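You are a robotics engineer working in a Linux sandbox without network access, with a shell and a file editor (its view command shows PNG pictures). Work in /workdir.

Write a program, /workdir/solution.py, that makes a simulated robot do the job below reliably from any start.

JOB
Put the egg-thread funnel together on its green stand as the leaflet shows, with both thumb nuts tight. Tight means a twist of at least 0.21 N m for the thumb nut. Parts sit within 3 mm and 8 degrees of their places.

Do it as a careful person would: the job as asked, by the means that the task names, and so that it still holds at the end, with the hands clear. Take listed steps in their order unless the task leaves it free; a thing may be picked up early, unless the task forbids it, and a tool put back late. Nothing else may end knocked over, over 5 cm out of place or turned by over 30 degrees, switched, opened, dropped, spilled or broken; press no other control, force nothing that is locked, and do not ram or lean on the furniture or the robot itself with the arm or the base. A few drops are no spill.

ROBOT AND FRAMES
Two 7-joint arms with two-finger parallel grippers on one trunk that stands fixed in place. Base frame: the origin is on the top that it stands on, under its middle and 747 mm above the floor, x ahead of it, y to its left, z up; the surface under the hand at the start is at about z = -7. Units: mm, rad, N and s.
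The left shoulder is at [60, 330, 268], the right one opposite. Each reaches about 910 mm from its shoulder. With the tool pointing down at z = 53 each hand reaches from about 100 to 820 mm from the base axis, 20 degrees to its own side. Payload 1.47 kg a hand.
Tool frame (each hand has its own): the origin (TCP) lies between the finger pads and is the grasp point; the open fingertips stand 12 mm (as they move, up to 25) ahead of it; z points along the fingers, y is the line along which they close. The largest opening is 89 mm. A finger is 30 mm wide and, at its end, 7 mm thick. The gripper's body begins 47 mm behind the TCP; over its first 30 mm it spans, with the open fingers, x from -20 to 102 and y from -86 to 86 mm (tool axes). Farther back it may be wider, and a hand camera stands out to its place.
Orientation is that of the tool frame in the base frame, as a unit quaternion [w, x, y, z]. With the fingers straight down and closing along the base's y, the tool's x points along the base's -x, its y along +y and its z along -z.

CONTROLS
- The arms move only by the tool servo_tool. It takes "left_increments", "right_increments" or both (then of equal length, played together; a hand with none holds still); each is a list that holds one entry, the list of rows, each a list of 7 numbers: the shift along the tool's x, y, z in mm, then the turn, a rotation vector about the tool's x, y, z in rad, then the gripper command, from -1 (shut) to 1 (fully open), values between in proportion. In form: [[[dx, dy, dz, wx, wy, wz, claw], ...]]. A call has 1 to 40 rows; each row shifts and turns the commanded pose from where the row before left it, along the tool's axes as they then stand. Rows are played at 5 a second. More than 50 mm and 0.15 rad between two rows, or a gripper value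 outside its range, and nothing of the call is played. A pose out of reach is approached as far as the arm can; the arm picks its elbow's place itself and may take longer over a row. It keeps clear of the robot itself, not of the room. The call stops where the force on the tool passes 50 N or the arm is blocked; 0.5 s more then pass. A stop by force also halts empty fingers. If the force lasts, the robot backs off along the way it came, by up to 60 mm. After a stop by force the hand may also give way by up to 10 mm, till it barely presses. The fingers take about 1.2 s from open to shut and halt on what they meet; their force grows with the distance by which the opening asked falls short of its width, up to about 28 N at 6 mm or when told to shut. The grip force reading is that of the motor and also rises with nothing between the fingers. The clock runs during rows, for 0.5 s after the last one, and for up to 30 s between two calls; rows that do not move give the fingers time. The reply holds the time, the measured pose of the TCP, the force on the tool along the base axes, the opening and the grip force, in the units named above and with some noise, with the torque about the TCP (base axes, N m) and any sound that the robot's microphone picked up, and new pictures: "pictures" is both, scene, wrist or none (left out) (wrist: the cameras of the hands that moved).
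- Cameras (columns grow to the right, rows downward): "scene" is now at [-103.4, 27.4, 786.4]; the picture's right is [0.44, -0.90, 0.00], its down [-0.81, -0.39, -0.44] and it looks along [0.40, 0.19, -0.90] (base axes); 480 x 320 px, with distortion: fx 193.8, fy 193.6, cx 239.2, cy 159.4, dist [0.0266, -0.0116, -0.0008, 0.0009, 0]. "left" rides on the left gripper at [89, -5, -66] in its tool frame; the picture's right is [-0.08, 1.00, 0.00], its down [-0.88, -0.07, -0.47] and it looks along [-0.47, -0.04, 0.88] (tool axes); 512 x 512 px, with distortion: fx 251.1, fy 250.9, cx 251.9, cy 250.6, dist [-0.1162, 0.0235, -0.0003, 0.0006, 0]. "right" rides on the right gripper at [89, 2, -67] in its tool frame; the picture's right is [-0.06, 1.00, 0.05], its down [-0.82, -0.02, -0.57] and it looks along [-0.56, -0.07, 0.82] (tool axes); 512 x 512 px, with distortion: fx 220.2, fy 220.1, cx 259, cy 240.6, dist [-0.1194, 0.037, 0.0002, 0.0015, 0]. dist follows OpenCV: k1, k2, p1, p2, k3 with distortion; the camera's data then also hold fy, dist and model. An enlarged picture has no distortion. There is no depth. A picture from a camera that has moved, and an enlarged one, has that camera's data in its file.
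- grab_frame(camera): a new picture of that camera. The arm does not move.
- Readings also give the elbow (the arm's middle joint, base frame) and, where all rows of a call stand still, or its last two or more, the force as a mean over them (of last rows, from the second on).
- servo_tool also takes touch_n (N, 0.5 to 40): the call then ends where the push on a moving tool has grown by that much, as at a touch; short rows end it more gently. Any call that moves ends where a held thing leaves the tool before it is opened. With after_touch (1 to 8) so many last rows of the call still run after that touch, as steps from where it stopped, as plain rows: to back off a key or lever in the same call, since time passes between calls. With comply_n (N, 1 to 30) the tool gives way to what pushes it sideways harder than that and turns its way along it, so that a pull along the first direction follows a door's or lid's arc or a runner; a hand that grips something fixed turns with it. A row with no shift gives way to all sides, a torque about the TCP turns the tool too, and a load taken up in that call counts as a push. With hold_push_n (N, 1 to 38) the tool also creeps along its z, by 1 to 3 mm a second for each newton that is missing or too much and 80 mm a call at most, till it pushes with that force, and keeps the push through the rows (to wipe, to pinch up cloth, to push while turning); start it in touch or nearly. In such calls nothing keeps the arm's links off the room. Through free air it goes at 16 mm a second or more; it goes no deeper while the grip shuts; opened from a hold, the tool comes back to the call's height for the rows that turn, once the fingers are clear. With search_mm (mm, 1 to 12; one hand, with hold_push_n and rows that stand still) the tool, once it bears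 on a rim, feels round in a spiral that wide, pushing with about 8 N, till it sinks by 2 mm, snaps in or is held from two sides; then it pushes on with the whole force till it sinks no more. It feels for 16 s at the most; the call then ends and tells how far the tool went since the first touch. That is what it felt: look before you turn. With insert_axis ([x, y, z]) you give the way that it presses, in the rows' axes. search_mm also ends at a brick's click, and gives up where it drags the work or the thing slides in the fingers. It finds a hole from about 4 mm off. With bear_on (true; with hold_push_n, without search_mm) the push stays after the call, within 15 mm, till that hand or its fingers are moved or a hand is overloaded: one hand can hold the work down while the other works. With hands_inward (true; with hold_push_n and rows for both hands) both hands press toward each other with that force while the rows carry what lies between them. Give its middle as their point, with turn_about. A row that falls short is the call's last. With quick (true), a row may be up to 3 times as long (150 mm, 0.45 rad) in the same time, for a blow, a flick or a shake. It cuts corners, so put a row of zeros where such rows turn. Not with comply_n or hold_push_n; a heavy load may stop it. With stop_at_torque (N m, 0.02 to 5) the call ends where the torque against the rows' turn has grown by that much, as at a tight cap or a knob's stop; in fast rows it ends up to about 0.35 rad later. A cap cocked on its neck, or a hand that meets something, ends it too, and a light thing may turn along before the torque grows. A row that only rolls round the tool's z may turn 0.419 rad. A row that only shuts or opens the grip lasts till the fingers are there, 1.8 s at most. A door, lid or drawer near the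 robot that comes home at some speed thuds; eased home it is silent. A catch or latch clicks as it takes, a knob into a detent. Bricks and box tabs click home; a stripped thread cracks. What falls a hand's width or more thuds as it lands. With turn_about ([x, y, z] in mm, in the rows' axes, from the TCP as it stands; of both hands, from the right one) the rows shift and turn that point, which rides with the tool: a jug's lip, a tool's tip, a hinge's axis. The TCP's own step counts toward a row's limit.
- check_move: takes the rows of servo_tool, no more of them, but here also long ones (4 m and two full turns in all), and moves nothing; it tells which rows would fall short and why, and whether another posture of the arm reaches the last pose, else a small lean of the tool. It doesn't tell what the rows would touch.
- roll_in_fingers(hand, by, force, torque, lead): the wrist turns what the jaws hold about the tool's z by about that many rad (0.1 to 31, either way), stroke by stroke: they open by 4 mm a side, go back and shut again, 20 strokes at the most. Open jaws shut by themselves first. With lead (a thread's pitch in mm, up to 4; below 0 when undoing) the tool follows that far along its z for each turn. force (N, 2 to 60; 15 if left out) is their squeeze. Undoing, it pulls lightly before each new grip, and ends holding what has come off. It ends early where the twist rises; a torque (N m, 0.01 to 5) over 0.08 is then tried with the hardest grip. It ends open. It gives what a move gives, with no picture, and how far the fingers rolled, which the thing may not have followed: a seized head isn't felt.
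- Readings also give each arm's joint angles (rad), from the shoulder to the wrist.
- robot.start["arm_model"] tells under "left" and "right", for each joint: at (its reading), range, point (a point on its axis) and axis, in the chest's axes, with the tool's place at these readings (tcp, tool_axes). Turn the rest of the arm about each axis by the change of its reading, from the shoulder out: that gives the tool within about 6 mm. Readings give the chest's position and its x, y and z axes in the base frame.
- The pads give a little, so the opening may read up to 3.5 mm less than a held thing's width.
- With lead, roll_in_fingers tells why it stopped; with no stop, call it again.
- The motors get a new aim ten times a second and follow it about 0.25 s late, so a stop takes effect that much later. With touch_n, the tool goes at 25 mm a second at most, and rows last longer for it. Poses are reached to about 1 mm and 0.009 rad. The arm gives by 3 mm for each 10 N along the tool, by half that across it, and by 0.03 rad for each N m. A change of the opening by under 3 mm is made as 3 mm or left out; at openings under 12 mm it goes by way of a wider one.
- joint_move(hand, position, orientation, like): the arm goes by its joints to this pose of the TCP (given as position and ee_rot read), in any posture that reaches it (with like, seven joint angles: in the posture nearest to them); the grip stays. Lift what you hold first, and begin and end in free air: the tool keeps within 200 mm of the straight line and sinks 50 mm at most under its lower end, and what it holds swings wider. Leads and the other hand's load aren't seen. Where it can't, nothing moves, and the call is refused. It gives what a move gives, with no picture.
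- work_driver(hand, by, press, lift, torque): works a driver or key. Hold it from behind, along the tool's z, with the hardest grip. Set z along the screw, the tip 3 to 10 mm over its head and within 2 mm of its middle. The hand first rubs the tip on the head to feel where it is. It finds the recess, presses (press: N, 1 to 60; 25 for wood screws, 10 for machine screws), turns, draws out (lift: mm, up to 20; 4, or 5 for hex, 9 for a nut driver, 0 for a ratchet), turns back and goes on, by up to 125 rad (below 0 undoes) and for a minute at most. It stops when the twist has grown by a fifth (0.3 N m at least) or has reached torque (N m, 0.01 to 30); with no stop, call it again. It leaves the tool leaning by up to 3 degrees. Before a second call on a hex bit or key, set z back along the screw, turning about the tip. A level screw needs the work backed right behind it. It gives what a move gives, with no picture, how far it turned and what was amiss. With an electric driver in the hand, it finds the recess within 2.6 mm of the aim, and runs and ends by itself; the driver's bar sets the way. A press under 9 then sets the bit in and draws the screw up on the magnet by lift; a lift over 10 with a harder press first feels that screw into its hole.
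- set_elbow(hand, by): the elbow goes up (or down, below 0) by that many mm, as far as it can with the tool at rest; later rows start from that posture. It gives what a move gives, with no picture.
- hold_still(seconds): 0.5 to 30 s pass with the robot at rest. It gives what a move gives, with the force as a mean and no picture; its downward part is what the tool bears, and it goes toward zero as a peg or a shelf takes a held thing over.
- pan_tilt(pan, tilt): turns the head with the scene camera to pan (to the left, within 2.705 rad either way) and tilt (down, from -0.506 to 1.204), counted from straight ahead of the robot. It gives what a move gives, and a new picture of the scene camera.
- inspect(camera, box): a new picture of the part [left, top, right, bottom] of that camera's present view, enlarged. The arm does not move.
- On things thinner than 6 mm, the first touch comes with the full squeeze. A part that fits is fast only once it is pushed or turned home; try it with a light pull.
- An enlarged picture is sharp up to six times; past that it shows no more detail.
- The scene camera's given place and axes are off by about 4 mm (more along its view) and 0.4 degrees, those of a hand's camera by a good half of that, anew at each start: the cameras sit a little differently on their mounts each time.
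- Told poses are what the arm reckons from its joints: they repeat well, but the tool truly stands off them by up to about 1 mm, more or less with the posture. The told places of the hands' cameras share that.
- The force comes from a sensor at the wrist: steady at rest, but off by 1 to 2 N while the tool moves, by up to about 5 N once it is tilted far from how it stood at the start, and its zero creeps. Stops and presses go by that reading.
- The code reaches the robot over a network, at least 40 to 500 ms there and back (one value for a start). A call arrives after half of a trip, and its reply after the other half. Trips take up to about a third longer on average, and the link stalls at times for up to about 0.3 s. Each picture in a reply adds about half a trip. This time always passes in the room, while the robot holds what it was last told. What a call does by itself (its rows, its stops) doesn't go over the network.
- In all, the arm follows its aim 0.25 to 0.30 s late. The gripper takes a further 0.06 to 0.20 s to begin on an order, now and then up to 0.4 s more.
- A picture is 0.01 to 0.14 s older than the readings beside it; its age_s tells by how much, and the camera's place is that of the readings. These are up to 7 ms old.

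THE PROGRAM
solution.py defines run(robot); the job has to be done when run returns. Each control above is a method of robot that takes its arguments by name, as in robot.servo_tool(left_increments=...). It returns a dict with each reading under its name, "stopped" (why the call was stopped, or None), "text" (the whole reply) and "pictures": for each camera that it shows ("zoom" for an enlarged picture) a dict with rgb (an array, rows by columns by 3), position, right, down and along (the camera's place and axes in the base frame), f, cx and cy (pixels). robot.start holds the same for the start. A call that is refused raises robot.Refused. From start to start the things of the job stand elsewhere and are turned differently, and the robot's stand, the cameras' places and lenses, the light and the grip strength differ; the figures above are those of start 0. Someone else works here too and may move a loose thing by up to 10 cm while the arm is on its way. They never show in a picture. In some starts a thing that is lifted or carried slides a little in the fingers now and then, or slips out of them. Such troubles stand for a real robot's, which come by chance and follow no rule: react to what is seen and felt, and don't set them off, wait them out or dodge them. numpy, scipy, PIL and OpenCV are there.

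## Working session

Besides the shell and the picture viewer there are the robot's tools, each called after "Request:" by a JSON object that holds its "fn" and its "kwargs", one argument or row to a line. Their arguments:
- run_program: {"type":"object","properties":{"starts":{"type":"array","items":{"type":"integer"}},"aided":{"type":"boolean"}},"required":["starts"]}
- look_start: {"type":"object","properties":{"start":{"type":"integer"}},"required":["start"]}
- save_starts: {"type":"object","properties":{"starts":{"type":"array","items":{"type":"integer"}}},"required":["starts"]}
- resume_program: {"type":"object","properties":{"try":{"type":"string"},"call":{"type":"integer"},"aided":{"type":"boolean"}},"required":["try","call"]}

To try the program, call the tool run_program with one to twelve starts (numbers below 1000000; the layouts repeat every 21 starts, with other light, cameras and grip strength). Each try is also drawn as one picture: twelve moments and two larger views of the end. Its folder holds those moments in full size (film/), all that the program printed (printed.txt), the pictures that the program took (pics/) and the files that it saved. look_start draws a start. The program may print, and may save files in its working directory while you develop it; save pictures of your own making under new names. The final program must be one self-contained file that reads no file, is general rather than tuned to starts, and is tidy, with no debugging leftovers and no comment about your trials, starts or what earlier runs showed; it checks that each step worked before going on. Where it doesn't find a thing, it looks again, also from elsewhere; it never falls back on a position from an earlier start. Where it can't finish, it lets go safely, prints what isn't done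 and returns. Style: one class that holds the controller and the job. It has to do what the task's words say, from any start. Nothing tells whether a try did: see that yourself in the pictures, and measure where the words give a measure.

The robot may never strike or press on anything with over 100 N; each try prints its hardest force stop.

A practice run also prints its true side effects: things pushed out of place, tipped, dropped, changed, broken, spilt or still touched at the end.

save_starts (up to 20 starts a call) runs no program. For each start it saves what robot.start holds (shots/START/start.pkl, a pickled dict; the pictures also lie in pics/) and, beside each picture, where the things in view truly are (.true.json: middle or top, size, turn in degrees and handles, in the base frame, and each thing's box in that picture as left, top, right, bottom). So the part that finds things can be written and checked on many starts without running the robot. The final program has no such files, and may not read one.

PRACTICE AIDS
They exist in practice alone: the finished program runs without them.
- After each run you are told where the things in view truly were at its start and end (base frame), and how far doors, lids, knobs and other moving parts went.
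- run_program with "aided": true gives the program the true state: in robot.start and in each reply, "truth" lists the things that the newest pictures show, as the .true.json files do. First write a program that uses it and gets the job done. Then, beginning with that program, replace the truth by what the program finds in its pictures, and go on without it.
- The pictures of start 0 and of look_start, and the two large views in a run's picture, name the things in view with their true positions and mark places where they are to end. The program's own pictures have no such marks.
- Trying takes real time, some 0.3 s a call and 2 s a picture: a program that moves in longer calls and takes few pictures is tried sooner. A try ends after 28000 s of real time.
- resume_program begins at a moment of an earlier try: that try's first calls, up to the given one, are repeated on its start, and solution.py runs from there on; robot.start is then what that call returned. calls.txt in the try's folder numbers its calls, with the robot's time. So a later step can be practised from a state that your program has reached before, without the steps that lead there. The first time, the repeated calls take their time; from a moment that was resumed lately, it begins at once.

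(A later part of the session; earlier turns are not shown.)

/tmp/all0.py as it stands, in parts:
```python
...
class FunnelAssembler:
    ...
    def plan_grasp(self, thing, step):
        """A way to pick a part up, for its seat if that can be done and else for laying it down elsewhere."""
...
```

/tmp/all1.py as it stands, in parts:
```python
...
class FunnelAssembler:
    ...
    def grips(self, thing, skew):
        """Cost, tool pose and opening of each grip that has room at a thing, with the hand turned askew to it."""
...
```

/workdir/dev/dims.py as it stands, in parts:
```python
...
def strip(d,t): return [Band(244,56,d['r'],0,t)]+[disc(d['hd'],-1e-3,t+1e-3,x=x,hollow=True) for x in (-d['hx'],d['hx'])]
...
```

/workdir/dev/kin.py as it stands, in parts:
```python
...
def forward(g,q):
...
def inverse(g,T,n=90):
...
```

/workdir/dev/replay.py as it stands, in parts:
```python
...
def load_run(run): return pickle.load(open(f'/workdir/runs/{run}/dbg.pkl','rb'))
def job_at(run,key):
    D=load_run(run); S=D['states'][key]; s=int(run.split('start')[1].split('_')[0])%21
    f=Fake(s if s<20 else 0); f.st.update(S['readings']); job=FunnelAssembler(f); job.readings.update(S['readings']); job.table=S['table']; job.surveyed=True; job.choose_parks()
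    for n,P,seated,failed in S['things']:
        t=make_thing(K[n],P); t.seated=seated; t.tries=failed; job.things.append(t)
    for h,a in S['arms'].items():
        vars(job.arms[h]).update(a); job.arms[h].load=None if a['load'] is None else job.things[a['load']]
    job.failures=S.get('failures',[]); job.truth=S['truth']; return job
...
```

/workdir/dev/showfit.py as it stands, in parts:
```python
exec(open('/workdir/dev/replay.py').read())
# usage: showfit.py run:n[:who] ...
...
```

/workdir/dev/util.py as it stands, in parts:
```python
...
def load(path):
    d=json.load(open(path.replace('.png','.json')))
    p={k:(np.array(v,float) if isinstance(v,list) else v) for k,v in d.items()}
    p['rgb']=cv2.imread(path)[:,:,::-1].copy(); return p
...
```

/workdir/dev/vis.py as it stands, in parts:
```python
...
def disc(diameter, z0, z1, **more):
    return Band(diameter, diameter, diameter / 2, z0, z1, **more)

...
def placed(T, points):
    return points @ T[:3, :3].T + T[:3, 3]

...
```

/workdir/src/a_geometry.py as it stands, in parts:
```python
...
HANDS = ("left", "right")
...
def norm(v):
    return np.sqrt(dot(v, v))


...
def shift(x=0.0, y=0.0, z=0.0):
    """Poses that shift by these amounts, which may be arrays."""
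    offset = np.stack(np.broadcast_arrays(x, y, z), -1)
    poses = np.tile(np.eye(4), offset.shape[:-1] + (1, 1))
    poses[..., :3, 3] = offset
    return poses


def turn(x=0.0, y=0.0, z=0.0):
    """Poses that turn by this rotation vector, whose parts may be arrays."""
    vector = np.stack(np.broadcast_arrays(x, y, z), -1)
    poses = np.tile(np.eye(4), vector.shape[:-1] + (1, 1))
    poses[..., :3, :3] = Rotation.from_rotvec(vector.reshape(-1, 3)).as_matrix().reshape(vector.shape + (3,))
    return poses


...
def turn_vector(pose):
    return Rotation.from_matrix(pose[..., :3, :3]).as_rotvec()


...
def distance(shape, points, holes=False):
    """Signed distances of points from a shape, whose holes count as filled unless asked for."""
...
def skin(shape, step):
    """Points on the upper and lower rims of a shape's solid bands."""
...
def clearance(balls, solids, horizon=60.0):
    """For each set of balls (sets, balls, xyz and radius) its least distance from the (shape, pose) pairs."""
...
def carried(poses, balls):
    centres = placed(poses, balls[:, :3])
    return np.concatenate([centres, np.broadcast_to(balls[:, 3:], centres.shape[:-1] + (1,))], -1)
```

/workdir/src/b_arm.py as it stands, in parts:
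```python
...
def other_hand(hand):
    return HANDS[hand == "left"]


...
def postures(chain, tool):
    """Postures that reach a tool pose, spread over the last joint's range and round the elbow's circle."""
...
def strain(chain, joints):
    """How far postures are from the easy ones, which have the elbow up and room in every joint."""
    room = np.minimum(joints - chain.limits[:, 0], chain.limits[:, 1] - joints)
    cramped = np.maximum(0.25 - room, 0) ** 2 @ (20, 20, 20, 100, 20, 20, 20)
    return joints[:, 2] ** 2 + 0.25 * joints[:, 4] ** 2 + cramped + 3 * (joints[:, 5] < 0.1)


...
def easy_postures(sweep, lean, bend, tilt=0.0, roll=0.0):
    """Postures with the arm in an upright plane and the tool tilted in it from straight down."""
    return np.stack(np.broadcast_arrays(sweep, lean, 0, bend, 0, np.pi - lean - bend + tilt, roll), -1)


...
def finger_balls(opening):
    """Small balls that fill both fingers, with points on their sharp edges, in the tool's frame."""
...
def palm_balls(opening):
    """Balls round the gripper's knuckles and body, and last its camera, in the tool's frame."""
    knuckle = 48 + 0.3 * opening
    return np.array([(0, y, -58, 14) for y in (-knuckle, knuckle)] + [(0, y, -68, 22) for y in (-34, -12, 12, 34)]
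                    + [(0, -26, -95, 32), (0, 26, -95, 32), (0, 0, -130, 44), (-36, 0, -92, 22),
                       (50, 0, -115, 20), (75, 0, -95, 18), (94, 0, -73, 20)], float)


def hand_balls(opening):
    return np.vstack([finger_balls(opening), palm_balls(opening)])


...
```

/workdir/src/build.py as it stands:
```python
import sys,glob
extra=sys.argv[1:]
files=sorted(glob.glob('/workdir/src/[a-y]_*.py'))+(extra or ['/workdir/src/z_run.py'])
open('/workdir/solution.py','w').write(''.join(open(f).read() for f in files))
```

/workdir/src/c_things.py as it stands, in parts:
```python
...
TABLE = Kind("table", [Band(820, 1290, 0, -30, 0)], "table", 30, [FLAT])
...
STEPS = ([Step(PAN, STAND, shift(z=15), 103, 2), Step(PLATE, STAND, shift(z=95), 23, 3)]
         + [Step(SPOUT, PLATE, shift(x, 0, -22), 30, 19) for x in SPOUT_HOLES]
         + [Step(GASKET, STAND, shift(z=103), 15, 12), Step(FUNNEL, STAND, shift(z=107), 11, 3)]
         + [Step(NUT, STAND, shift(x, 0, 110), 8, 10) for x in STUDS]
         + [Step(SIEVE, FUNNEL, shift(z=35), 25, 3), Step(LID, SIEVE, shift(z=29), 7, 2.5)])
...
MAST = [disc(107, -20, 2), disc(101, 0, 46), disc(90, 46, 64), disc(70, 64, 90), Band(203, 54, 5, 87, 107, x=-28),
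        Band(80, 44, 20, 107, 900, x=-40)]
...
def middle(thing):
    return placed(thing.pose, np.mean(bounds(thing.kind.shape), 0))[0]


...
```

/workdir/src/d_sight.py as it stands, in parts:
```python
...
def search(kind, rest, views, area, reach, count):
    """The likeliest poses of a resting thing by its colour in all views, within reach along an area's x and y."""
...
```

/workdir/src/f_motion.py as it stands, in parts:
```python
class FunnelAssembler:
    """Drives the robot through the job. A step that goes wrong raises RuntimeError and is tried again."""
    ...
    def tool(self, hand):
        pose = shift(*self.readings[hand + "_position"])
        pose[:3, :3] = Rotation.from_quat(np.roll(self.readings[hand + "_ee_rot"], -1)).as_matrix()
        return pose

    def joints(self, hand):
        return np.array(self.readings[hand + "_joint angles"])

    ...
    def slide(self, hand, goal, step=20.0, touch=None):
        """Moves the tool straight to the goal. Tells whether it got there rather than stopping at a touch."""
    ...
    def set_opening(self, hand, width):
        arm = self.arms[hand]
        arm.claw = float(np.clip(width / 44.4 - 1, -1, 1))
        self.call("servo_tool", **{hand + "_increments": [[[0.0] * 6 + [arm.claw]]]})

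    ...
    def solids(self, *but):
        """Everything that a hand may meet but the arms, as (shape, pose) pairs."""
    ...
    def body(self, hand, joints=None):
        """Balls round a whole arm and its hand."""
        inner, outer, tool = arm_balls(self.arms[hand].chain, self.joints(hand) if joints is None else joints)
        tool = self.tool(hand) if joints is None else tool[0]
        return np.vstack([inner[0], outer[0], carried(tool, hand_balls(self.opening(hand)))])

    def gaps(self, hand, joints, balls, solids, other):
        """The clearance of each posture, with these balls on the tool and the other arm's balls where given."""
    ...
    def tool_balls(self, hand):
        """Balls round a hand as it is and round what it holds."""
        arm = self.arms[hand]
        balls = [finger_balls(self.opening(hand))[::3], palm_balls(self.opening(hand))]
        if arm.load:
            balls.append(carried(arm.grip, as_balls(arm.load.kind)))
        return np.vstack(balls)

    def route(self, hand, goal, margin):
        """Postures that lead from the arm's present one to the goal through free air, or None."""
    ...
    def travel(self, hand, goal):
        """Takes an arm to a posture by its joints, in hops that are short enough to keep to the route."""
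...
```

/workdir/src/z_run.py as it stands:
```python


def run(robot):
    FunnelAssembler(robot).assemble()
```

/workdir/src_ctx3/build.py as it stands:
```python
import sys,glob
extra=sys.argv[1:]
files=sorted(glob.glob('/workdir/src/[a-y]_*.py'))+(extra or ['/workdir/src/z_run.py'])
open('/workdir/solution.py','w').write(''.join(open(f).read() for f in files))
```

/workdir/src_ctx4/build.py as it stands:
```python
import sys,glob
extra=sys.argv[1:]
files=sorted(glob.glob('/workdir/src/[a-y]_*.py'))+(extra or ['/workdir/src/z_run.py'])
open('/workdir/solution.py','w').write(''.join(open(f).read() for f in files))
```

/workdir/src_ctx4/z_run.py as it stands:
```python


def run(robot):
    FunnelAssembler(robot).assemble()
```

```bash
cd /workdir && cp -r src src_ctx5 && cat dev/fake.py && for s in 17 0 7 19; do echo == $s; grep -n "ERROR\|REFUSED\|SHORT" runs/025_start$s/log.txt | cut -c1-190 | head -40; done
```

```text
import glob,pickle,time,sys,json
import os; ALL='/tmp/all%d.py'%(os.getpid()%4); open(ALL,'w').write(''.join(open(f).read() for f in sorted(glob.glob('/workdir/src/[a-y]_*.py'))))
exec(open('/workdir/dev/lib.py').read())
exec(compile(open(ALL).read(),ALL,'exec'))
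NAMES={n:{k.name:k for k in INVENTORY}[k.name] for n,k in NAMES.items()}
np.set_printoptions(precision=2,suppress=True,linewidth=200)
class Fake:
    class Refused(Exception): pass
    def __init__(s,n):
        s.start=pickle.load(open(f'/workdir/shots/{n}/start.pkl','rb')); s.st=dict(s.start); s.hops=0
        s.ch={h:make_chain(s.start['arm_model'][h],np.array(s.start['chest position'])) for h in HANDS}
    def put(s,h,q,T=None):
        T=forward(s.ch[h],q)[3][0] if T is None else T
        s.st.update({h+'_joint angles':list(q),h+'_position':list(T[:3,3]),h+'_ee_rot':list(np.roll(Rotation.from_matrix(T[:3,:3]).as_quat(),1)),'stopped':None}); return dict(s.st)
    def joint_move(s,hand,position,orientation,like): s.hops+=1; return s.put(hand,np.array(like))
    def servo_tool(s,**a):
        h='left' if 'left_increments' in a else 'right'; q=np.array(s.st[h+'_joint angles']); T=shift(*s.st[h+'_position']); T[:3,:3]=Rotation.from_quat(np.roll(s.st[h+'_ee_rot'],-1)).as_matrix()
        for r in a[h+'_increments'][0]:
            T=T@shift(*r[:3])@turn(*r[3:6]); n=nearest(s.ch[h],T,q)
            if n is None: print('fake: no posture')
            else: q=n
        s.st[h+'_grip_width']=44.4*(r[6]+1); return s.put(h,q,T)
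    def pan_tilt(s,**a): return dict(s.st)
    def grab_frame(s,**a): return dict(s.st)
== 17
24:101   ERROR the spout plate stopped 24 mm above its seat
35:124   SHORT left hand out of reach, approached as far as the arm can: row 1 (row 1: the arm would meet the robot's body; short by 7.0 mm and 0.0 rad)
36:124   ERROR the left hand fell short
72:220   ERROR no free way for the left arm
76:226   SHORT left hand out of reach, approached as far as the arm can: row 1 (row 1: the arm would meet the robot's body; short by 7.0 mm and 0.0 rad)
77:226   ERROR the left hand fell short
90:264   ERROR the spout isn't on its seat
109:304   ERROR the spout wasn't found
113:314   SHORT left hand out of reach, approached as far as the arm can: row 1 (row 1: the arm would meet the robot's body; short by 8.0 mm and 0.0 rad)
114:314   ERROR the left hand fell short
118:322   SHORT left hand out of reach, approached as far as the arm can: row 1 (row 1: the arm would meet the robot's body; short by 8.0 mm and 0.0 rad)
119:322   ERROR the left hand fell short
123:327   SHORT left hand out of reach, approached as far as the arm can: row 1 (row 1: the arm would meet the robot's body; short by 8.0 mm and 0.0 rad)
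124:327   ERROR the left hand fell short
128:332   SHORT left hand out of reach, approached as far as the arm can: row 1 (row 1: the arm would meet the robot's body; short by 8.0 mm and 0.0 rad)
129:332   ERROR the left hand fell short
133:337   SHORT left hand out of reach, approached as far as the arm can: row 1 (row 1: the arm would meet the robot's body; short by 8.0 mm and 0.0 rad)
134:337   ERROR the left hand fell short
138:342   SHORT left hand out of reach, approached as far as the arm can: row 1 (row 1: the arm would meet the robot's body; short by 8.0 mm and 0.0 rad)
139:342   ERROR the left hand fell short
143:347   SHORT left hand out of reach, approached as far as the arm can: row 1 (row 1: the arm would meet the robot's body; short by 8.0 mm and 0.0 rad)
144:347   ERROR the left hand fell short
148:352   SHORT left hand out of reach, approached as far as the arm can: row 1 (row 1: the arm would meet the robot's body; short by 8.0 mm and 0.0 rad)
149:352   ERROR the left hand fell short
153:357   SHORT left hand out of reach, approached as far as the arm can: row 1 (row 1: the arm would meet the robot's body; short by 8.0 mm and 0.0 rad)
154:357   ERROR the left hand fell short
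158:362   SHORT left hand out of reach, approached as far as the arm can: row 1 (row 1: the arm would meet the robot's body; short by 8.0 mm and 0.0 rad)
159:362   ERROR the left hand fell short
163:367   SHORT left hand out of reach, approached as far as the arm can: row 1 (row 1: the arm would meet the robot's body; short by 8.0 mm and 0.0 rad)
164:367   ERROR the left hand fell short
== 0
13:71   ERROR the drip pan has slid in the fingers
68:207   ERROR the spout has slid in the fingers
80:232   SHORT left hand out of reach, approached as far as the arm can: row 3 (row 3: the arm would meet the robot's body; short by 3.0 mm and 0.0 rad)
81:232   ERROR the left hand fell short
85:240   ERROR the spout isn't where it was
103:269   ERROR the spout has slid in the fingers
114:297   SHORT left hand out of reach, approached as far as the arm can: row 3 (row 3: the arm would meet the robot's body; short by 8.0 mm and 0.0 rad)
115:297   ERROR the left hand fell short
119:304   SHORT left hand out of reach, approached as far as the arm can: row 3 (row 3: the arm would meet the robot's body; short by 15.0 mm and 0.0 rad)
120:304   ERROR the left hand fell short
123:308   REFUSED joint_move was refused: it found no way there; nothing moved
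124:309   REFUSED joint_move was refused: it found no way there; nothing moved
125:310   REFUSED joint_move was refused: it found no way there; nothing moved
126:311   REFUSED joint_move was refused: it found no way there; nothing moved
127:311   ERROR joint_move was refused: it found no way there; nothing moved
136:335   ERROR no free way for the right arm
156:388   ERROR the gasket isn't in the fingers
169:434   ERROR the gasket wasn't found
180:470   ERROR the gasket wasn't found
191:506   ERROR the gasket wasn't found
202:547   ERROR the gasket wasn't found
213:588   ERROR the gasket wasn't found
224:630   ERROR the gasket wasn't found
235:669   ERROR the gasket wasn't found
246:706   ERROR the gasket wasn't found
257:750   ERROR the gasket wasn't found
268:792   ERROR the gasket wasn't found
279:831   ERROR the gasket wasn't found
290:876   ERROR the gasket wasn't found
301:920   ERROR the gasket wasn't found
312:959   ERROR the gasket wasn't found
== 7
29:110   ERROR no free way for the right arm
38:122   ERROR the right arm was stopped: stopped (right hand): the held thing left the tool; the commanded pose is now the measured one
40:123   ERROR the spout isn't in the fingers
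59:173   ERROR the spout wasn't found
95:257   ERROR no free way for the right arm
99:263   SHORT right hand out of reach, approached as far as the arm can: row 3 (row 3: the arm would meet the robot's body; short by 10.0 mm and 0.0 rad)
100:263   ERROR the right hand fell short
103:265   REFUSED joint_move was refused: it found no way there; nothing moved
104:270   REFUSED joint_move was refused: it found no way there; nothing moved
105:271   REFUSED joint_move was refused: it found no way there; nothing moved
106:272   REFUSED joint_move was refused: it found no way there; nothing moved
107:273   REFUSED joint_move was refused: it found no way there; nothing moved
108:273   ERROR joint_move was refused: it found no way there; nothing moved
111:274   REFUSED joint_move was refused: it found no way there; nothing moved
112:274   REFUSED joint_move was refused: it found no way there; nothing moved
113:274   REFUSED joint_move was refused: it found no way there; nothing moved
114:274   REFUSED joint_move was refused: it found no way there; nothing moved
115:274   ERROR joint_move was refused: it found no way there; nothing moved
118:275   REFUSED joint_move was refused: it found no way there; nothing moved
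119:275   REFUSED joint_move was refused: it found no way there; nothing moved
120:275   REFUSED joint_move was refused: it found no way there; nothing moved
121:275   REFUSED joint_move was refused: it found no way there; nothing moved
122:275   ERROR joint_move was refused: it found no way there; nothing moved
125:276   ERROR no free way for the right arm
134:302   ERROR no free way for the right arm
138:306   ERROR the spout isn't where it was
151:314   ERROR no grip for the spout
153:314   ERROR no grip for the spout
155:314   ERROR no grip for the spout
157:314   ERROR no grip for the spout
159:314   ERROR no grip for the spout
161:314   ERROR no grip for the spout
163:314   ERROR no grip for the spout
== 19
41:146   ERROR no free way for the right arm
63:199   ERROR the spout isn't where it was
94:277   ERROR the spout isn't where it was
138:409   ERROR the gasket isn't in the fingers
155:453   ERROR the gasket wasn't found
166:499   ERROR the gasket wasn't found
177:536   ERROR the gasket wasn't found
188:575   ERROR the gasket wasn't found
199:617   ERROR the gasket wasn't found
210:662   ERROR the gasket wasn't found
221:706   ERROR the gasket wasn't found
232:753   ERROR the gasket wasn't found
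243:789   ERROR the gasket wasn't found
254:827   ERROR the gasket wasn't found
265:865   ERROR the gasket wasn't found
276:902   ERROR the gasket wasn't found
287:936   ERROR the gasket wasn't found
298:976   ERROR the gasket wasn't found
```

```bash
cd /workdir && export OMP_NUM_THREADS=1 OPENBLAS_NUM_THREADS=1 && sed -n 20,42p runs/025_start7/log.txt | cut -c1-200 && cat > /tmp/a.py <<'E'
exec(open('/workdir/dev/replay.py').read())
for run,n in (('025_start7',110),('025_start19',146),('025_start17',220),('025_start0',335),('025_start7',257),('025_start7',302)):
    D=load_run(run); keys=list(D['states']); i=keys.index((n,'error')); print(run,keys[i-3:i+1])
    job=job_at(run,(n,'error'))
    for h in HANDS:
        room=job.tool_balls(h), job.solids(), job.body(other_hand(h))
        print(h,job.tool(h)[:3,3],job.joints(h),'gap',job.gaps(h,job.joints(h)[None],*room), job.arms[h].load and job.arms[h].load.kind.name)
E
python /tmp/a.py
```

```text
91 do_step spout plate t 187
91 seat spout plate p-8 ^0 t 187
100   fit sight_host stand sup 0.68 moved [-0.4  0.8 -0.1] [ 0.  -0.  -0.1] err [0.6 0.7 0. ] tilt 0.0/0
101   fit sight_load spout plate sup 0.78 moved [-0.1  0.1  0.1] [ 0.2 -0.  -0. ] err [-0.1  0.5  1.3] tilt 0.2/0
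103 let_go w 56.0 f 27.3 z 96.0 t 205
106   fit sight_host stand sup 0.66 moved [ 0.1 -0.2  0.2] [-0.  -0.  -0.1] err [0.7 0.5 0.3] tilt 0.0/0
107   fit check_seat spout plate sup 0.82 moved [0.1 0.1 0.2] [-0.1 -0.1  0. ] err [-0.2  0.6  0.5] tilt 0.1/0
107 do_step spout t 209
107 pick spout [73.3 15.8  0.3] right p41 c10.8 w24 t 209
110   ERROR no free way for the right arm
110 do_step spout t 217
110 pick spout [ 490.7 -111.2    0.3] right p56 c5.8 w32 t 217
114   fit sight spout sup 0.66 moved [-1.3 -0.7 -0.2] [-0. -0. -1.] err [-0.5  0.1  0.1] tilt 79.4/79
116   fit sight spout sup 0.66 moved [ 0.1  0.1 -0.3] [-0.  -0.  -0.1] err [-0.5  0.1 -0.2] tilt 79.4/79
121 do_step spout t 244
121 seat spout p-23 ^10 t 244
122   STOP joint_move stopped (right hand): the held thing left the tool; the commanded pose is now the measured one
122   SOUND heard: thud
122   ERROR the right arm was stopped: stopped (right hand): the held thing left the tool; the commanded pose is now the measured one
122 do_step spout t 246
123   ERROR the spout isn't in the fingers
123 do_step spout t 248
123 find_again spout t 248
025_start7 [(103, 'let_go'), (107, 'do_step'), (107, 'pick'), (110, 'error')]
left [ 50.6 647.6 404.3] [-1.65 -0.5   0.03  2.    0.02  1.64 -0.02] gap [60.] None
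right [  53.9 -529.4  420.1] [-1.54 -0.85 -0.03  2.15 -0.02  1.84  0.04] gap [60.] None
025_start19 [(133, 'let_go'), (143, 'do_step'), (143, 'pick'), (146, 'error')]
left [ 53.9 529.5 420.9] [-1.6  -0.85 -0.    2.15  0.    1.84  0.  ] gap [60.] None
right [  47.  -769.6  402.9] [-1.54 -0.1  -0.06  1.65 -0.01  1.59  0.  ] gap [60.] None
025_start17 [(215, 'let_go'), (219, 'do_step'), (219, 'pick'), (220, 'error')]
left [294.  270.1 192.4] [ 0.04 -0.64  0.02  2.69  0.23  1.28  0.71] gap [60.] None
right [  51.3 -647.7  404.7] [-1.66 -0.5   0.04  2.    0.02  1.64 -0.02] gap [60.] None
025_start0 [(326, 'lay_down'), (332, 'let_go'), (334, 'pick'), (335, 'error')]
left [ 54.5 528.7 419.9] [-1.54 -0.85 -0.02  2.15 -0.02  1.84  0.04] gap [60.] None
right [ 411.1 -278.7   93.9] [-0.19  0.35  0.09  2.08  0.37  1.41 -2.75] gap [59.7] None
025_start7 [(250, 'let_go'), (254, 'do_step'), (254, 'pick'), (257, 'error')]
left [ 51.3 646.9 404.2] [-1.65 -0.5   0.03  2.    0.02  1.64 -0.02] gap [60.] None
right [  47.6 -769.5  402.5] [-1.51 -0.1  -0.08  1.65 -0.01  1.59  0.01] gap [60.] None
025_start7 [(291, 'lay_down'), (296, 'let_go'), (298, 'pick'), (302, 'error')]
left [ 54.3 529.4 419.8] [-1.54 -0.85 -0.02  2.15 -0.02  1.84  0.03] gap [60.] None
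right [-174.7 -544.8  404.4] [-2.31 -0.5  -0.06  2.   -0.03  1.64  0.03] gap [60.] None
```

```bash
cd /workdir && export OMP_NUM_THREADS=1 OPENBLAS_NUM_THREADS=1 && cat > /tmp/a.py <<'E'
exec(open('/workdir/dev/replay.py').read())
for run,n in (('025_start7',110),('025_start19',146),('025_start17',220),('025_start0',335),('025_start7',257),('025_start7',302)):
    D=load_run(run); keys=list(D['states']); i=keys.index((n,'error')); k=keys[i-1]
    j0=job_at(run,k); line=[l for l in open(f'runs/{run}/log.txt') if l.startswith('%d pick'%k[0])][0]; print(run,line.strip())
    p=np.array([float(x) for x in line.split('[')[1].split(']')[0].split()])
    t=min(j0.things,key=lambda t:norm(middle(t)-p)); step=STEPS[sum(t.seated for t in j0.things)]
    g=j0.plan_grasp(t,step); h=g.hand
    job=job_at(run,(n,'error'))
    room=job.tool_balls(h), job.solids(), job.body(other_hand(h))
    print(h,g.joints[-1],'gap',job.gaps(h,g.joints,*room),forward(job.arms[h].chain,g.joints[-1])[3][0][:3,3], job.route(h,g.joints[-1],25) is not None, job.route(h,g.joints[-1],10) is not None)
E
python /tmp/a.py
```

```text
025_start7 107 pick spout [73.3 15.8  0.3] right p41 c10.8 w24 t 209
right [ 0.9   0.67  0.81  1.76 -0.37  1.66 -2.88] gap [ 2.8   7.27 12.54 12.28] [ 70.56  64.73 102.04] False False
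025_start19 143 pick spout [ 236.4 -200.8   -1.5] right p64 c8.8 w32 t 238
right [-2.63  1.39  1.26  3.04 -0.7   1.12 -1.59] gap [ 3.91 20.21 21.23  9.02] [ 236.66 -230.13  101.04] False False
025_start17 219 pick spout [141.   -5.   -0.6] left p48 c6.9 w32 t 423
left [ 1.36  0.66  0.38  1.69 -0.48  1.68  2.97] gap [ 4.09 11.08 11.52  8.79] [ 98.27 -77.82  77.87] False False
025_start0 334 pick spout [ 416.4 -283.5   -1.2] right p64 c6.7 w32 t 566
right [ 2.68  1.63 -1.1   2.86  1.23  0.59  0.93] gap [ 3.76 12.39 13.92 18.86] [ 393.46 -265.04  101.25] False False
025_start7 254 pick spout [73.3 15.8  0.3] right p41 c15.6 w24 t 467
right [ 0.9   0.67  0.81  1.76 -0.37  1.66 -2.88] gap [ 2.8   7.27 12.54 12.28] [ 70.56  64.73 102.04] False False
025_start7 298 pick spout [ 441.3 -308.4    0.3] right p64 c7.2 w32 t 600
right [-2.27  1.37  1.14  2.86 -1.03  0.25 -0.99] gap [ 3.88 19.8  44.22 60.  ] [ 421.32 -329.97  102.85] False False
```

```bash
cd /workdir && export OMP_NUM_THREADS=1 OPENBLAS_NUM_THREADS=1 && cat > dev/pairs.py <<'E'
def pairs(job,h,top=5):
    nm=['col%d'%i for i in range(8)]+['sh1','sh2','up1','up2','up3','up4','el','el-','el+','f270','f200','f140','f80','w+','w-','w','fl97','fl50','fl5']
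    nf=len(finger_balls(30)); nm+=['finger']*nf+['kn','kn']+['palm']*4+['body','body','back','cable','br1','br2','cam']
    A=job.body(h); B=job.body(other_hand(h)); out={}
    def add(tag,I,X,names):
        for i in I:
            d=norm(X[:,:3]-A[i,:3])-X[:,3]-A[i,3]; j=d.argmin(); k=(nm[i],tag+names[j].rstrip('01234567') if names[j].startswith('col') else tag+names[j]); out[k]=min(out.get(k,1e9),d[j])
    add('own ',range(20,len(A)),A[:13],nm); add('own ',range(14,20),A[:8],nm); add('other ',range(8,len(A)),B,nm)
    for i in range(8,len(A)):
        k=(nm[i],'mast'); out[k]=min(out.get(k,1e9),distance(MAST,A[i,:3])-A[i,3])
    return [(k,round(float(v))) for k,v in sorted(out.items(),key=lambda kv:kv[1])[:top]]
E
cat > /tmp/a.py <<'E'
exec(open('/workdir/dev/replay.py').read()); exec(open('/workdir/dev/pairs.py').read())
for run,n,h in (('025_start17',124,'left'),('025_start17',322,'left'),('025_start0',232,'left'),('025_start0',297,'left'),('025_start0',304,'left'),('025_start0',311,'left'),('025_start7',263,'right'),('025_start7',273,'right'),('025_start7',275,'right')):
    job=job_at(run,(n,'error')); print(run,n,job.tool(h)[:3,3],job.joints(h),'\n   ',pairs(job,h))
E
python /tmp/a.py; sed -n 30,36p runs/025_start17/log.txt | cut -c1-200;  sed -n 93,126p runs/025_start7/log.txt | cut -c1-130 | grep -v REFUSED
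```

```text
025_start17 124 [107.  240.9  90.8] [ 2.92  0.4  -1.48  2.69  0.15  1.48  2.75] 
    [(('finger', 'own col'), 17), (('w+', 'mast'), 28), (('f80', 'mast'), 46), (('cam', 'own col'), 46), (('f140', 'mast'), 55)]
025_start17 322 [108.2 240.7  91.7] [ 2.95  0.41 -1.5   2.69  0.15  1.48  2.74] 
    [(('finger', 'own col'), 16), (('w+', 'mast'), 25), (('f80', 'mast'), 43), (('cam', 'own col'), 47), (('f140', 'mast'), 54)]
025_start0 232 [ 174.3 -299.8   37.8] [ 1.37  0.65  0.01  1.82  0.43  0.37 -0.83] 
    [(('kn', 'other col'), 27), (('w+', 'other sh2'), 31), (('finger', 'other col'), 32), (('cam', 'other col'), 33), (('palm', 'other col'), 36)]
025_start0 297 [ 176.4 -294.2   54. ] [ 1.31  0.69  0.08  1.6  -0.01  0.76 -0.45] 
    [(('kn', 'other col'), 21), (('body', 'other col'), 26), (('palm', 'other col'), 28), (('finger', 'other col'), 28), (('fl50', 'other sh1'), 31)]
025_start0 304 [ 174.4 -304.4   62.5] [ 1.4   0.65 -0.03  1.69  0.22  0.6   2.53] 
    [(('kn', 'other col'), 18), (('finger', 'other col'), 25), (('palm', 'other col'), 27), (('body', 'other col'), 27), (('cable', 'other col'), 40)]
025_start0 311 [ 176.3 -294.1  117.4] [ 1.3   0.49  0.06  1.82  0.28  0.54 -0.5 ] 
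    [(('cam', 'other sh2'), 11), (('br2', 'other sh2'), 21), (('kn', 'other col'), 25), (('finger', 'other col'), 31), (('palm', 'other col'), 37)]
025_start7 263 [72.3 41.2 58.3] [ 1.22  0.42  0.36  2.04 -0.17  1.29  0.07] 
    [(('finger', 'mast'), 6), (('kn', 'mast'), 26), (('palm', 'mast'), 28), (('cable', 'mast'), 37), (('body', 'mast'), 40)]
025_start7 273 [125.2  80.5  95.7] [ 1.04  0.95  0.42  1.27 -0.05  2.02 -2.67] 
    [(('w+', 'other up1'), -11), (('fl97', 'other sh2'), 10), (('w', 'other up1'), 22), (('fl50', 'other sh2'), 40), (('finger', 'mast'), 44)]
025_start7 275 [124.8  80.8  95.7] [ 1.04  0.95  0.42  1.27 -0.05  2.02 -2.67] 
    [(('w+', 'other up1'), -11), (('fl97', 'other sh2'), 9), (('w', 'other up1'), 21), (('fl50', 'other sh2'), 40), (('finger', 'mast'), 44)]
117   fit sight_host stand sup 0.65 moved [-0.  -0.5  0. ] [ 0.  -0.  -0.2] err [ 1.7 -0.   0.1] tilt 0.0/0
118   fit check_seat spout plate sup 0.74 moved [0.5 0.7 0.9] [0.1 0.  0.1] err [ 1.2 -0.3  1.1] tilt 0.1/0
118 do_step spout t 243
118 pick spout [ 95.  248.4  -0.6] left p60 c18.9 w60 t 243
123   fit sight spout sup 0.66 moved [ 0.5 -0.8 -0. ] [ 0.  -0.  -0.9] err [ 1.5 -1.5 -0.7] tilt 79.4/79
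124   SHORT left hand out of reach, approached as far as the arm can: row 1 (row 1: the arm would meet the robot's body; short by 7.0 mm and 0.0 rad)
124   ERROR the left hand fell short
254 do_step spout t 467
254 pick spout [73.3 15.8  0.3] right p41 c15.6 w24 t 467
257   ERROR no free way for the right arm
257 do_step spout t 479
257 pick spout [73.3 15.8  0.3] right p-33 c7.4 w24 t 479
262   fit sight spout sup 0.63 moved [ 0.4 -2.  -0.5] [-0.  -0.  -0.2] err [ 0.7 -1.1 -0.2] tilt 79.4/79
263   SHORT right hand out of reach, approached as far as the arm can: row 3 (row 3: the arm would meet the robot's body; short by
263   ERROR the right hand fell short
263 do_step spout t 499
264 pick spout [73.7 13.9 -0.2] right p64 c12.1 w24 t 501
273   ERROR joint_move was refused: it found no way there; nothing moved
273 do_step spout t 524
273 pick spout [73.7 13.9 -0.2] right p64 c14.6 w24 t 524
274   ERROR joint_move was refused: it found no way there; nothing moved
274 do_step spout t 530
274 pick spout [73.7 13.9 -0.2] right p64 c17.1 w24 t 530
275   ERROR joint_move was refused: it found no way there; nothing moved
275 do_step spout t 537
275 pick spout [73.7 13.9 -0.2] right p41 c18.2 w24 t 537
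276   ERROR no free way for the right arm
276 do_step spout t 545
```

```bash
cd /workdir && export OMP_NUM_THREADS=1 OPENBLAS_NUM_THREADS=1 && cat > dev/top.py <<'E'
def topview(job,name,extra=(),scale=0.7,hands=HANDS,centre=(250,0),size=(1000,640)):
    im=np.full((size[1],size[0],3),255,np.uint8)
    def px(p): p=np.atleast_2d(p); return np.int32(np.c_[size[0]/2-(p[:,1]-centre[1])*scale,size[1]/2-(p[:,0]-centre[0])*scale])
    for sh,P in [(TABLE.shape,job.table)]+job.solids()[:1]+job.solids()[3:]:
        for b in sh:
            pts=placed(P,skin([b._replace(hole=False)],4)); cv2.polylines(im,[cv2.convexHull(px(pts))],True,(0,0,0),1,cv2.LINE_AA)
    for h in HANDS: cv2.circle(im,tuple(px(job.arms[h].chain.shoulder)[0].tolist()),int(50*scale),(0,0,255),1)
    for B in extra:
        for b in B: cv2.circle(im,tuple(px(b)[0].tolist()),int(b[3]*scale),(255,100,0),1)
    cv2.imwrite(name,im); return im
E
cat > /tmp/a.py <<'E'
exec(open('/workdir/dev/replay.py').read()); exec(open('/workdir/dev/pairs.py').read()); exec(open('/workdir/dev/top.py').read())
job=job_at('025_start17',(124,'error')); topview(job,'/tmp/t.png',[job.body('left')],1.2,centre=(170,200))
job=job_at('025_start17',(118,'do_step'))
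t=min(job.things,key=lambda t:norm(middle(t)-[95,248,0])); print(t.pose)
for sk in (0,0.4,-0.4,0.9,-0.9):
    G=job.grips(t,sk); print(sk,len(G),sorted({(int(np.degrees(np.arcsin(T[2,0]))),int(np.degrees(np.arctan2(T[1,2],T[0,2]))),int(o)) for c,T,o in G}))
E
python /tmp/a.py
```

```text
[[  0.14  -0.67   0.73  80.12]
 [  0.12   0.74   0.66 234.79]
 [ -0.98   0.     0.18  -4.43]
 [  0.     0.     0.     1.  ]]
0 0 []
0.4 0 []
-0.4 0 []
0.9 2 [(59, 93, 60), (67, 93, 60)]
-0.9 0 []
```

View /tmp/t.png

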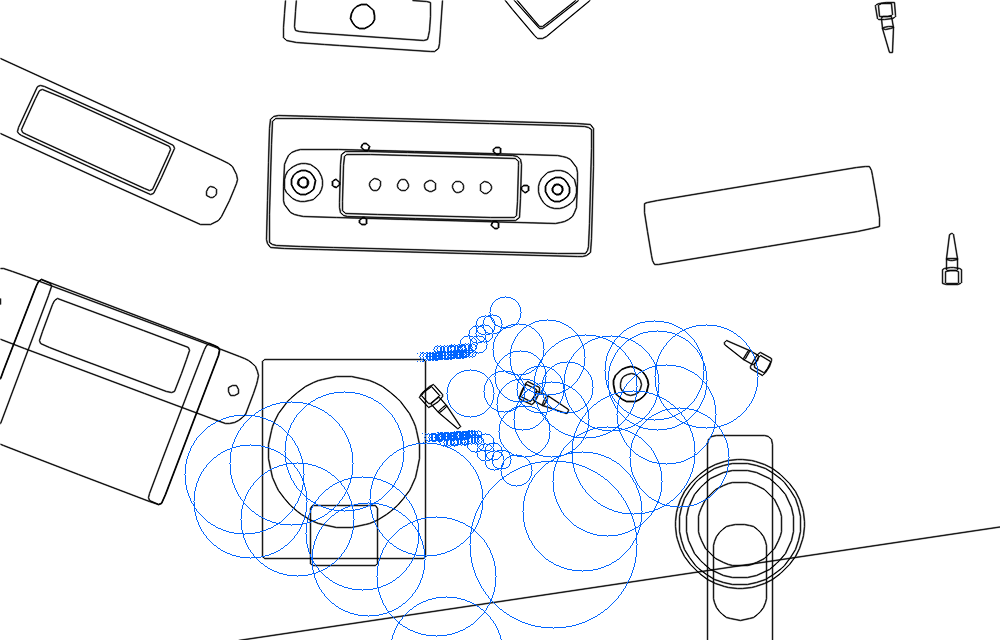

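```bash
cd /workdir && export OMP_NUM_THREADS=1 OPENBLAS_NUM_THREADS=1 && cat dev/e8.py | head -50; cat > dev/e9.py <<'E'


def run(robot):
    import pickle,time
    job=FunnelAssembler(robot); rng=np.random.default_rng(1); out=[]; job.surveyed=True; job.table=shift(300,0,-7)
    for h in HANDS:
        job.slide(h, shift(z=max(345 - job.tool(h)[2, 3], 0)) @ job.tool(h), 40); job.set_opening(h,30)
    for h in HANDS: job.travel(h,easy_postures(-1.6,-0.5,2.0))
    t0=time.time()
    for h,target,opening,N in (('left','own',30,150),('left','own',60,60),('left','other',30,120),('left','mast',30,120)):
        job.set_opening(h,opening); job.travel(h,easy_postures(0.3,-0.5,2.0)); arm=job.arms[h]
        c={'own':arm.chain.shoulder,'other':job.arms['right'].chain.shoulder,'mast':np.zeros(3)}[target][:2]
        solid=[([disc(100,0,320)],shift(*c))] if target!='mast' else [(MAST,shift())]
        n=0
        while n<N:
            az=rng.uniform(-1.9,1.9); r=rng.uniform(65,150); z=rng.choice([0,0,8,30,100])
            T=shift(c[0]+r*np.cos(az),c[1]+r*np.sin(az),z)@turn(z=rng.uniform(0,6.3))@turn(x=np.pi)@turn(y=rng.uniform(-1.2,1.2))@shift(z=-24)
            B=carried(T[None],hand_balls(opening))
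            if (B[0,:,2]-B[0,:,3]).min()<-15: continue
            g=clearance(B,solid)[0]
            if not 5<g<35: continue
            if not len(postures(arm.chain,T)): continue
            J=postures(arm.chain,T); G=job.gaps(h,J,palm_balls(60)[8:9],job.solids()[:1]+job.solids()[2:],job.body('right'))
            if G.max()<25: continue
            ch=inverse(arm.aim)@T
            try: rep=robot.check_move(**{h+'_increments':[[[*ch[:3,3].tolist(),*turn_vector(ch).tolist(),arm.claw]]]})
            except robot.Refused as e: print(e); n+=1; continue
            out.append((target,opening,T,rep['text'],G.max())); n+=1
        print(target,time.time()-t0)
    pickle.dump(out,open('guard.pkl','wb'))
    for o in out[:6]: print(o[3][:500])
E
python src/build.py dev/e9.py
```

```text
def run(robot):
    import pickle
    chain=make_chain(MODEL['right'],np.array(CHEST)); rng=np.random.default_rng(0); out=[]
    now=np.array(robot.start['right_joint angles'])
    def jm(q):
        nonlocal now
        pose=forward(chain,q)[3][0]
        try:
            r=robot.joint_move(hand='right',position=pose[:3,3].tolist(),orientation=np.roll(Rotation.from_matrix(pose[:3,:3]).as_quat(),1).tolist(),like=q.tolist())
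            got=np.array(r['right_joint angles']); out.append((now,q,got)); now=got
        except robot.Refused as e: out.append((now,q,None))
    jm(now+[0,-0.3,0,-0.4,-0.3,0.1,0]); jm(now+[-0.5,-0.1,0,-0.3,-0.3,0.1,0])
    lo=np.array([-0.8,-0.9,-0.5,1.5,-2.9,-1.2,-2.9]); hi=np.array([0.6,0.1,0.5,2.3,2.9,1.8,2.9])
    while len(out)<110:
        q=np.clip(now+rng.uniform(-1,1,7)*[0.6,0.4,0.3,0.4,1.6,1.3,2.2]*rng.choice([0.5,1]),lo,hi)
        T=forward(chain,np.linspace(now,q,15))[3]
        if T[:,2,3].min()>min(380,T[0,2,3]-1) and T[:,2,3].min()>min(T[0,2,3],T[-1,2,3])-30: jm(q)
    pickle.dump(out,open('hops.pkl','wb'))
```

Request:
{"fn": "run_program", "kwargs": {
  "starts": [9],
  "aided": true
}}

```text
start 9: the program ran to its end; ended at 71 s after 470 calls; force stops 0; side effects: none; picture: runs/026_start9/film.png
truly, at the start (base frame, mm): drip pan middle [228.0, -340.0, 8.0], turned 100.0 degrees; spout plate middle [207.0, 518.0, 17.0], turned 66.0 degrees; gasket middle [302.0, 498.0, 15.0], turned 81.0 degrees; copper funnel middle [451.0, 388.0, 25.0], turned 71.0 degrees; brass spout middle [163.0, 171.0, 1.0], turned -36.0 degrees; brass spout middle [452.0, -185.0, 1.0], turned -108.0 degrees; brass spout middle [113.0, -92.0, 1.0], turned -27.0 degrees; brass spout middle [418.0, -234.0, 1.0], turned -7.0 degrees; brass spout middle [342.0, -157.0, 1.0], turned -70.0 degrees; yolk sieve middle [400.0, -53.0, 13.0], turned -54.0 degrees; funnel lid middle [444.0, 162.0, 11.0], turned 115.0 degrees; thumb nut middle [95.0, -189.0, 5.0], turned -25.0 degrees; thumb nut middle [508.0, -97.0, 5.0], turned -11.0 degrees; leaflet middle [667.0, 162.0, 128.0], turned -100.0 degrees; funnel stand middle [298.0, 203.0, 54.0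], turned -94.0 degrees; spout rack middle [258.0, -90.0, 13.0], turned -87.0 degrees
truly, at the end (base frame, mm): drip pan middle [228.0, -340.0, 8.0], turned 100.0 degrees; spout plate middle [207.0, 518.0, 17.0], turned 66.0 degrees; gasket middle [302.0, 498.0, 15.0], turned 81.0 degrees; copper funnel middle [451.0, 388.0, 25.0], turned 71.0 degrees; brass spout middle [163.0, 171.0, 1.0], turned -36.0 degrees; brass spout middle [452.0, -185.0, 1.0], turned -108.0 degrees; brass spout middle [113.0, -92.0, 1.0], turned -27.0 degrees; brass spout middle [418.0, -234.0, 1.0], turned -7.0 degrees; brass spout middle [342.0, -157.0, 1.0], turned -70.0 degrees; yolk sieve middle [400.0, -53.0, 13.0], turned -54.0 degrees; funnel lid middle [444.0, 162.0, 11.0], turned 115.0 degrees; thumb nut middle [95.0, -189.0, 5.0], turned -25.0 degrees; thumb nut middle [508.0, -97.0, 5.0], turned -11.0 degrees; funnel stand middle [298.0, 203.0, 54.0], turned -94.0 degrees; leaflet middle [667.0, 162.0, 128.0], turned -100.0 degrees
own 46.50572967529297
own 65.73907208442688
other 106.34720993041992
mast 132.0995545387268
left hand would fall short: row 1 (row 1: the arm would meet the robot's body; short by 272.0 mm and 0.716 rad; no clear posture reaches the last pose from here; it does with the tool turned by [-0.035, -0.262, 0.017] rad about the base axes)
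left hand would fall short: row 1 (row 1: the arm would meet the robot's body; short by 144.0 mm and 0.262 rad; another posture of the arm reaches the last pose)
left hand would fall short: row 1 (row 1: the arm would meet the robot's body; short by 74.0 mm and 0.105 rad; no clear posture reaches the last pose from here)
left hand would fall short: row 1 (row 1: joint 2, 4 at its end (1 is at the shoulder); short by 139.0 mm and 0.175 rad; no clear posture reaches the last pose from here; it does with the tool turned by [-0.262, 0.0, -0.052] rad about the base axes)
left hand would fall short: row 1 (row 1: the arm would meet the robot's body; short by 4.0 mm and 0.017 rad; no clear posture reaches the last pose from here; it does with the tool turned by [-0.209, 0.157, -0.017] rad about the base axes)
left hand would fall short: row 1 (row 1: joint 2, 4 at its end (1 is at the shoulder); short by 42.0 mm and 0.209 rad; no clear posture reaches the last pose from here; it does with the tool turned by [-0.087, 0.244, -0.07] rad about the base axes)
```

```bash
cd /workdir && export OMP_NUM_THREADS=1 OPENBLAS_NUM_THREADS=1 && cat > /tmp/a.py <<'E'
exec(open('/workdir/dev/fake.py').read())
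out=pickle.load(open('runs/026_start9/guard.pkl','rb'))
import collections,re
nf=len(finger_balls(30)); nm=np.array(['finger']*nf+['kn','kn']+['palm']*4+['body','body','back','cable','br1','br2','cam'])
for target,c in (('own',(60,330)),('other',(60,-330)),('mast',(0,0))):
    rows=[]
    for tg,op,T,text,G in out:
        if tg!=target: continue
        lab='IN' if 'every row' in text else 'alt' if 'another posture' in text else 'no'
        m=re.search(r'short by ([\d.]+)',text); sh=float(m.group(1)) if m else 0
        B=carried(T,hand_balls(op)); 
        d=(norm(B[:,:2]-c)-50 if target!='mast' else distance(MAST,B[:,:3]))-B[:,3]; i=d.argmin()
        if lab=='no' and ('body' in text and sh<15): lab='NO%d'%sh
        rows.append((nm[i],round(d[i]),round(B[i,2]),lab))
    print(target,collections.Counter(r[3][:2] for r in rows))
    for part in sorted(set(r[0] for r in rows)):
        print('  ',part,' '.join('%d@%d:%s'%r[1:] for r in sorted(rows) if r[0]==part and r[1]<24))
E
python /tmp/a.py
```

```text
own Counter({'no': 90, 'al': 53, 'IN': 53, 'NO': 14})
   body 13@118:no 15@219:no 16@147:no
   cable 9@214:no 10@119:no 10@147:no 11@147:no 16@117:no 16@129:no 17@221:IN 18@221:no 21@121:alt
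   cam 5@120:no 6@141:no 6@143:no 7@134:no 7@135:alt 7@136:no 7@143:no 8@113:no 9@135:no 12@104:no 12@135:alt 13@134:alt 13@153:alt 13@165:NO4 14@108:no 14@112:no 15@116:no 17@114:alt 17@232:IN 19@140:alt 23@118:IN 23@128:IN 23@223:alt
   finger 5@9:no 5@109:no 6@11:alt 6@113:no 7@7:alt 7@14:no 7@15:no 7@85:no 8@6:no 8@118:no 9@19:alt 11@12:alt 11@12:alt 11@13:no 11@20:no 11@41:no 11@59:no 11@113:no 12@49:no 13@22:no 14@115:NO13 15@9:alt 15@11:no 16@42:no 17@8:alt 17@90:no 17@110:alt 17@111:no 18@115:IN 19@18:alt 19@109:NO10 21@43:IN 22@12:no 22@110:IN 22@123:NO6 23@10:IN 23@13:alt 23@120:NO13
   kn 5@62:no 5@164:no 5@178:no 6@78:no 6@82:no 6@110:no 7@90:no 7@181:no 9@63:no 9@69:no 9@73:no 9@75:no 9@82:no 9@133:no 10@75:no 10@78:no 10@89:no 10@90:no 10@109:no 10@175:no 10@178:NO6 10@180:no 10@182:no 11@180:no 11@182:NO4 12@62:no 12@82:no 12@98:no 12@100:no 12@111:no 12@165:no 12@180:NO4 14@65:no 14@66:no 14@90:no 14@108:no 14@110:no 14@134:IN 14@138:no 15@74:no 15@111:alt 16@89:no 16@155:no 17@161:IN 18@97:NO14 18@112:no 18@181:IN 19@65:alt 19@110:no 19@111:alt 20@89:no 20@89:no 20@135:no 20@177:IN 21@90:alt 21@112:alt 23@108:alt 23@162:NO4 23@182:IN
other Counter({'IN': 55, 'no': 31, 'NO': 21, 'al': 13})
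   cable 14@125:NO6
   cam 8@132:NO14 8@165:no 9@128:IN 10@155:IN 12@127:IN 12@164:IN 13@129:NO13 13@132:IN 14@138:alt 14@229:IN 15@232:no 15@235:no 21@98:IN 22@124:IN 23@161:IN 23@234:IN
   finger 6@42:no 6@108:no 6@109:NO11 6@110:no 7@12:alt 7@28:no 7@110:no 8@83:no 9@6:NO10 10@4:no 10@113:NO14 10@114:no 11@112:NO7 12@37:no 13@6:IN 14@9:IN 15@13:IN 17@13:no 17@113:IN 20@6:IN 21@43:NO6 22@17:IN 23@17:IN 23@18:alt 23@43:NO11
   kn 7@52:no 7@69:no 7@80:NO8 8@71:no 8@79:no 10@63:NO5 10@99:NO11 10@138:no 11@65:NO14 11@86:NO6 11@92:no 11@155:NO5 14@110:no 14@176:no 15@64:no 15@79:NO12 15@80:no 17@80:NO9 18@155:IN 19@50:NO12 19@73:no 20@73:no 20@107:IN 22@83:IN 22@90:IN 23@140:IN
mast Counter({'IN': 86, 'al': 28, 'no': 6})
   body 5@115:IN 14@119:IN
   br1 19@104:IN
   cable 8@137:IN 11@129:IN 13@127:IN 15@120:IN 18@121:IN
   cam 8@135:alt 10@128:IN 12@135:IN 13@135:IN 20@111:alt 23@150:IN
   finger 6@10:alt 6@31:IN 6@83:IN 7@7:IN 7@15:alt 7@43:alt 8@10:IN 8@115:IN 10@8:IN 11@11:no 11@49:alt 12@34:alt 13@12:alt 14@26:alt 14@76:IN 14@105:IN 15@42:alt 15@101:IN 15@113:IN 15@116:IN 17@39:IN 17@108:alt 18@43:IN 18@128:IN 19@5:IN 19@44:IN 20@39:IN 21@9:IN 21@11:IN 21@16:alt 21@39:alt
   kn 6@72:IN 6@110:no 7@90:IN 8@77:IN 8@82:IN 12@110:IN 13@66:IN 13@106:IN 13@106:IN 13@176:no 14@59:alt 14@61:IN 15@151:alt 16@112:IN 16@161:IN 16@161:alt 17@51:IN 17@167:IN 18@77:alt 18@90:IN 18@177:alt 19@50:IN 19@80:IN 19@181:IN 20@78:IN 20@89:IN 21@103:IN 21@142:IN 22@71:IN 22@71:alt 22@91:IN 23@102:IN
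   palm 8@122:IN 12@68:IN
```

```bash
cd /workdir && export OMP_NUM_THREADS=1 OPENBLAS_NUM_THREADS=1 && cat > /tmp/a.py <<'E'
exec(open('/workdir/dev/replay.py').read()); exec(open('/workdir/dev/pairs.py').read())
job=job_at('025_start17',(124,'error')); ch=job.arms['left'].chain; print(ch.limits.T, job.arms['right'].chain.limits.T)
J=postures(ch,job.tool('left')); s=strain(ch,J); o=np.argsort(s)
room=palm_balls(60)[6:], job.solids(), job.arms['right'].park_balls[0,:8]
g=job.gaps('left',J,*room)
for i in o[:40:3]: print(J[i],'%.2f %.0f'%(s[i],g[i]))
job=job_at('025_start7',(298,'pick')); ch=job.arms['right'].chain
T=forward(ch,np.array([-2.27,1.37,1.14,2.86,-1.03,0.25,-0.99]))[3][0]; print(T)
J=postures(ch,T); s=strain(ch,J); o=np.argsort(s); g=job.gaps('right',J,palm_balls(60)[6:], job.solids(), job.arms['left'].park_balls[0,:8])
for i in o[:40:3]: print(J[i],'%.2f %.0f'%(s[i],g[i]))
E
python /tmp/a.py
```

```text
[[-3.05 -2.02 -3.05 -0.05 -3.05 -1.66 -3.05]
 [ 3.05  2.06  3.05  3.16  3.05  3.11  3.05]] [[-3.05 -2.02 -3.05 -0.05 -3.05 -1.66 -3.05]
 [ 3.05  2.06  3.05  3.16  3.05  3.11  3.05]]
[-0.19  0.51  1.48  2.67 -0.42  1.6  -2.8 ] 2.24 6
[-0.22  0.75  1.48  2.65 -0.54  1.71 -2.62] 2.27 5
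[-0.25  1.12  1.49  2.61 -0.67  1.91 -2.37] 2.32 4
[-0.18  0.4   1.48  2.68 -0.36  1.56 -2.88] 2.34 6
[-0.27  1.64  1.5   2.56 -0.77  2.24 -2.02] 2.40 3
[ 2.91  0.34 -1.48  2.7   0.12  1.47  2.8 ] 2.44 30
[ 2.93  0.45 -1.49  2.69  0.18  1.48  2.71] 2.55 24
[ 2.96  0.66 -1.48  2.68  0.32  1.54  2.54] 2.72 14
[-0.23 -0.35  1.66  2.7   0.12  1.47  2.8 ] 2.75 5
[ 2.98  0.77 -1.48  2.68  0.38  1.57  2.45] 2.80 10
[-0.17 -0.78  1.67  2.67  0.39  1.58  2.44] 2.81 7
[ 2.99  0.89 -1.47  2.67  0.44  1.62  2.37] 2.88 6
[-0.26 -0.24  1.67  2.7   0.05  1.46  2.88] 2.91 4
[-0.11 -1.38  1.68  2.62  0.65  1.86  2.02] 2.93 -3
[[   0.3     0.73    0.61  421.61]
 [   0.33   -0.68    0.66 -330.69]
 [   0.9     0.     -0.44  102.76]
 [   0.      0.      0.      1.  ]]
[ 0.21 -0.05 -0.73  2.8   1.59  1.03 -2.72] 1.16 60
[-2.24  1.26  1.19  2.9  -0.75  0.16 -1.19] 1.55 50
[-2.27  1.37  1.14  2.86 -1.03  0.25 -0.99] 1.57 60
[-2.3   1.45  1.13  2.84 -1.16  0.32 -0.9 ] 1.60 60
[-2.36  1.6   1.11  2.82 -1.31  0.47 -0.81] 1.67 60
[-2.41  1.7   1.1   2.81 -1.38  0.57 -0.77] 1.69 60
[-2.22  1.15  1.32  2.94 -0.19  0.1  -1.59] 1.86 32
[-2.21  1.12  1.39  2.94  0.06  0.1  -1.76] 2.06 30
[-2.2   1.09  1.46  2.94  0.3   0.11 -1.94] 2.22 30
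[-2.2   1.07  1.49  2.93  0.43  0.12 -2.02] 2.30 32
[-1.84 -0.17  1.32  2.8   1.65  1.21 -2.71] 2.43 60
[ 0.91 -0.28 -1.42  2.8   1.5   0.8  -2.71] 2.59 60
[ 0.97 -0.95 -1.56  2.88  0.9   0.2  -2.37] 2.63 60
[ 0.96 -0.99 -1.58  2.89  0.78  0.17 -2.28] 2.64 60
```

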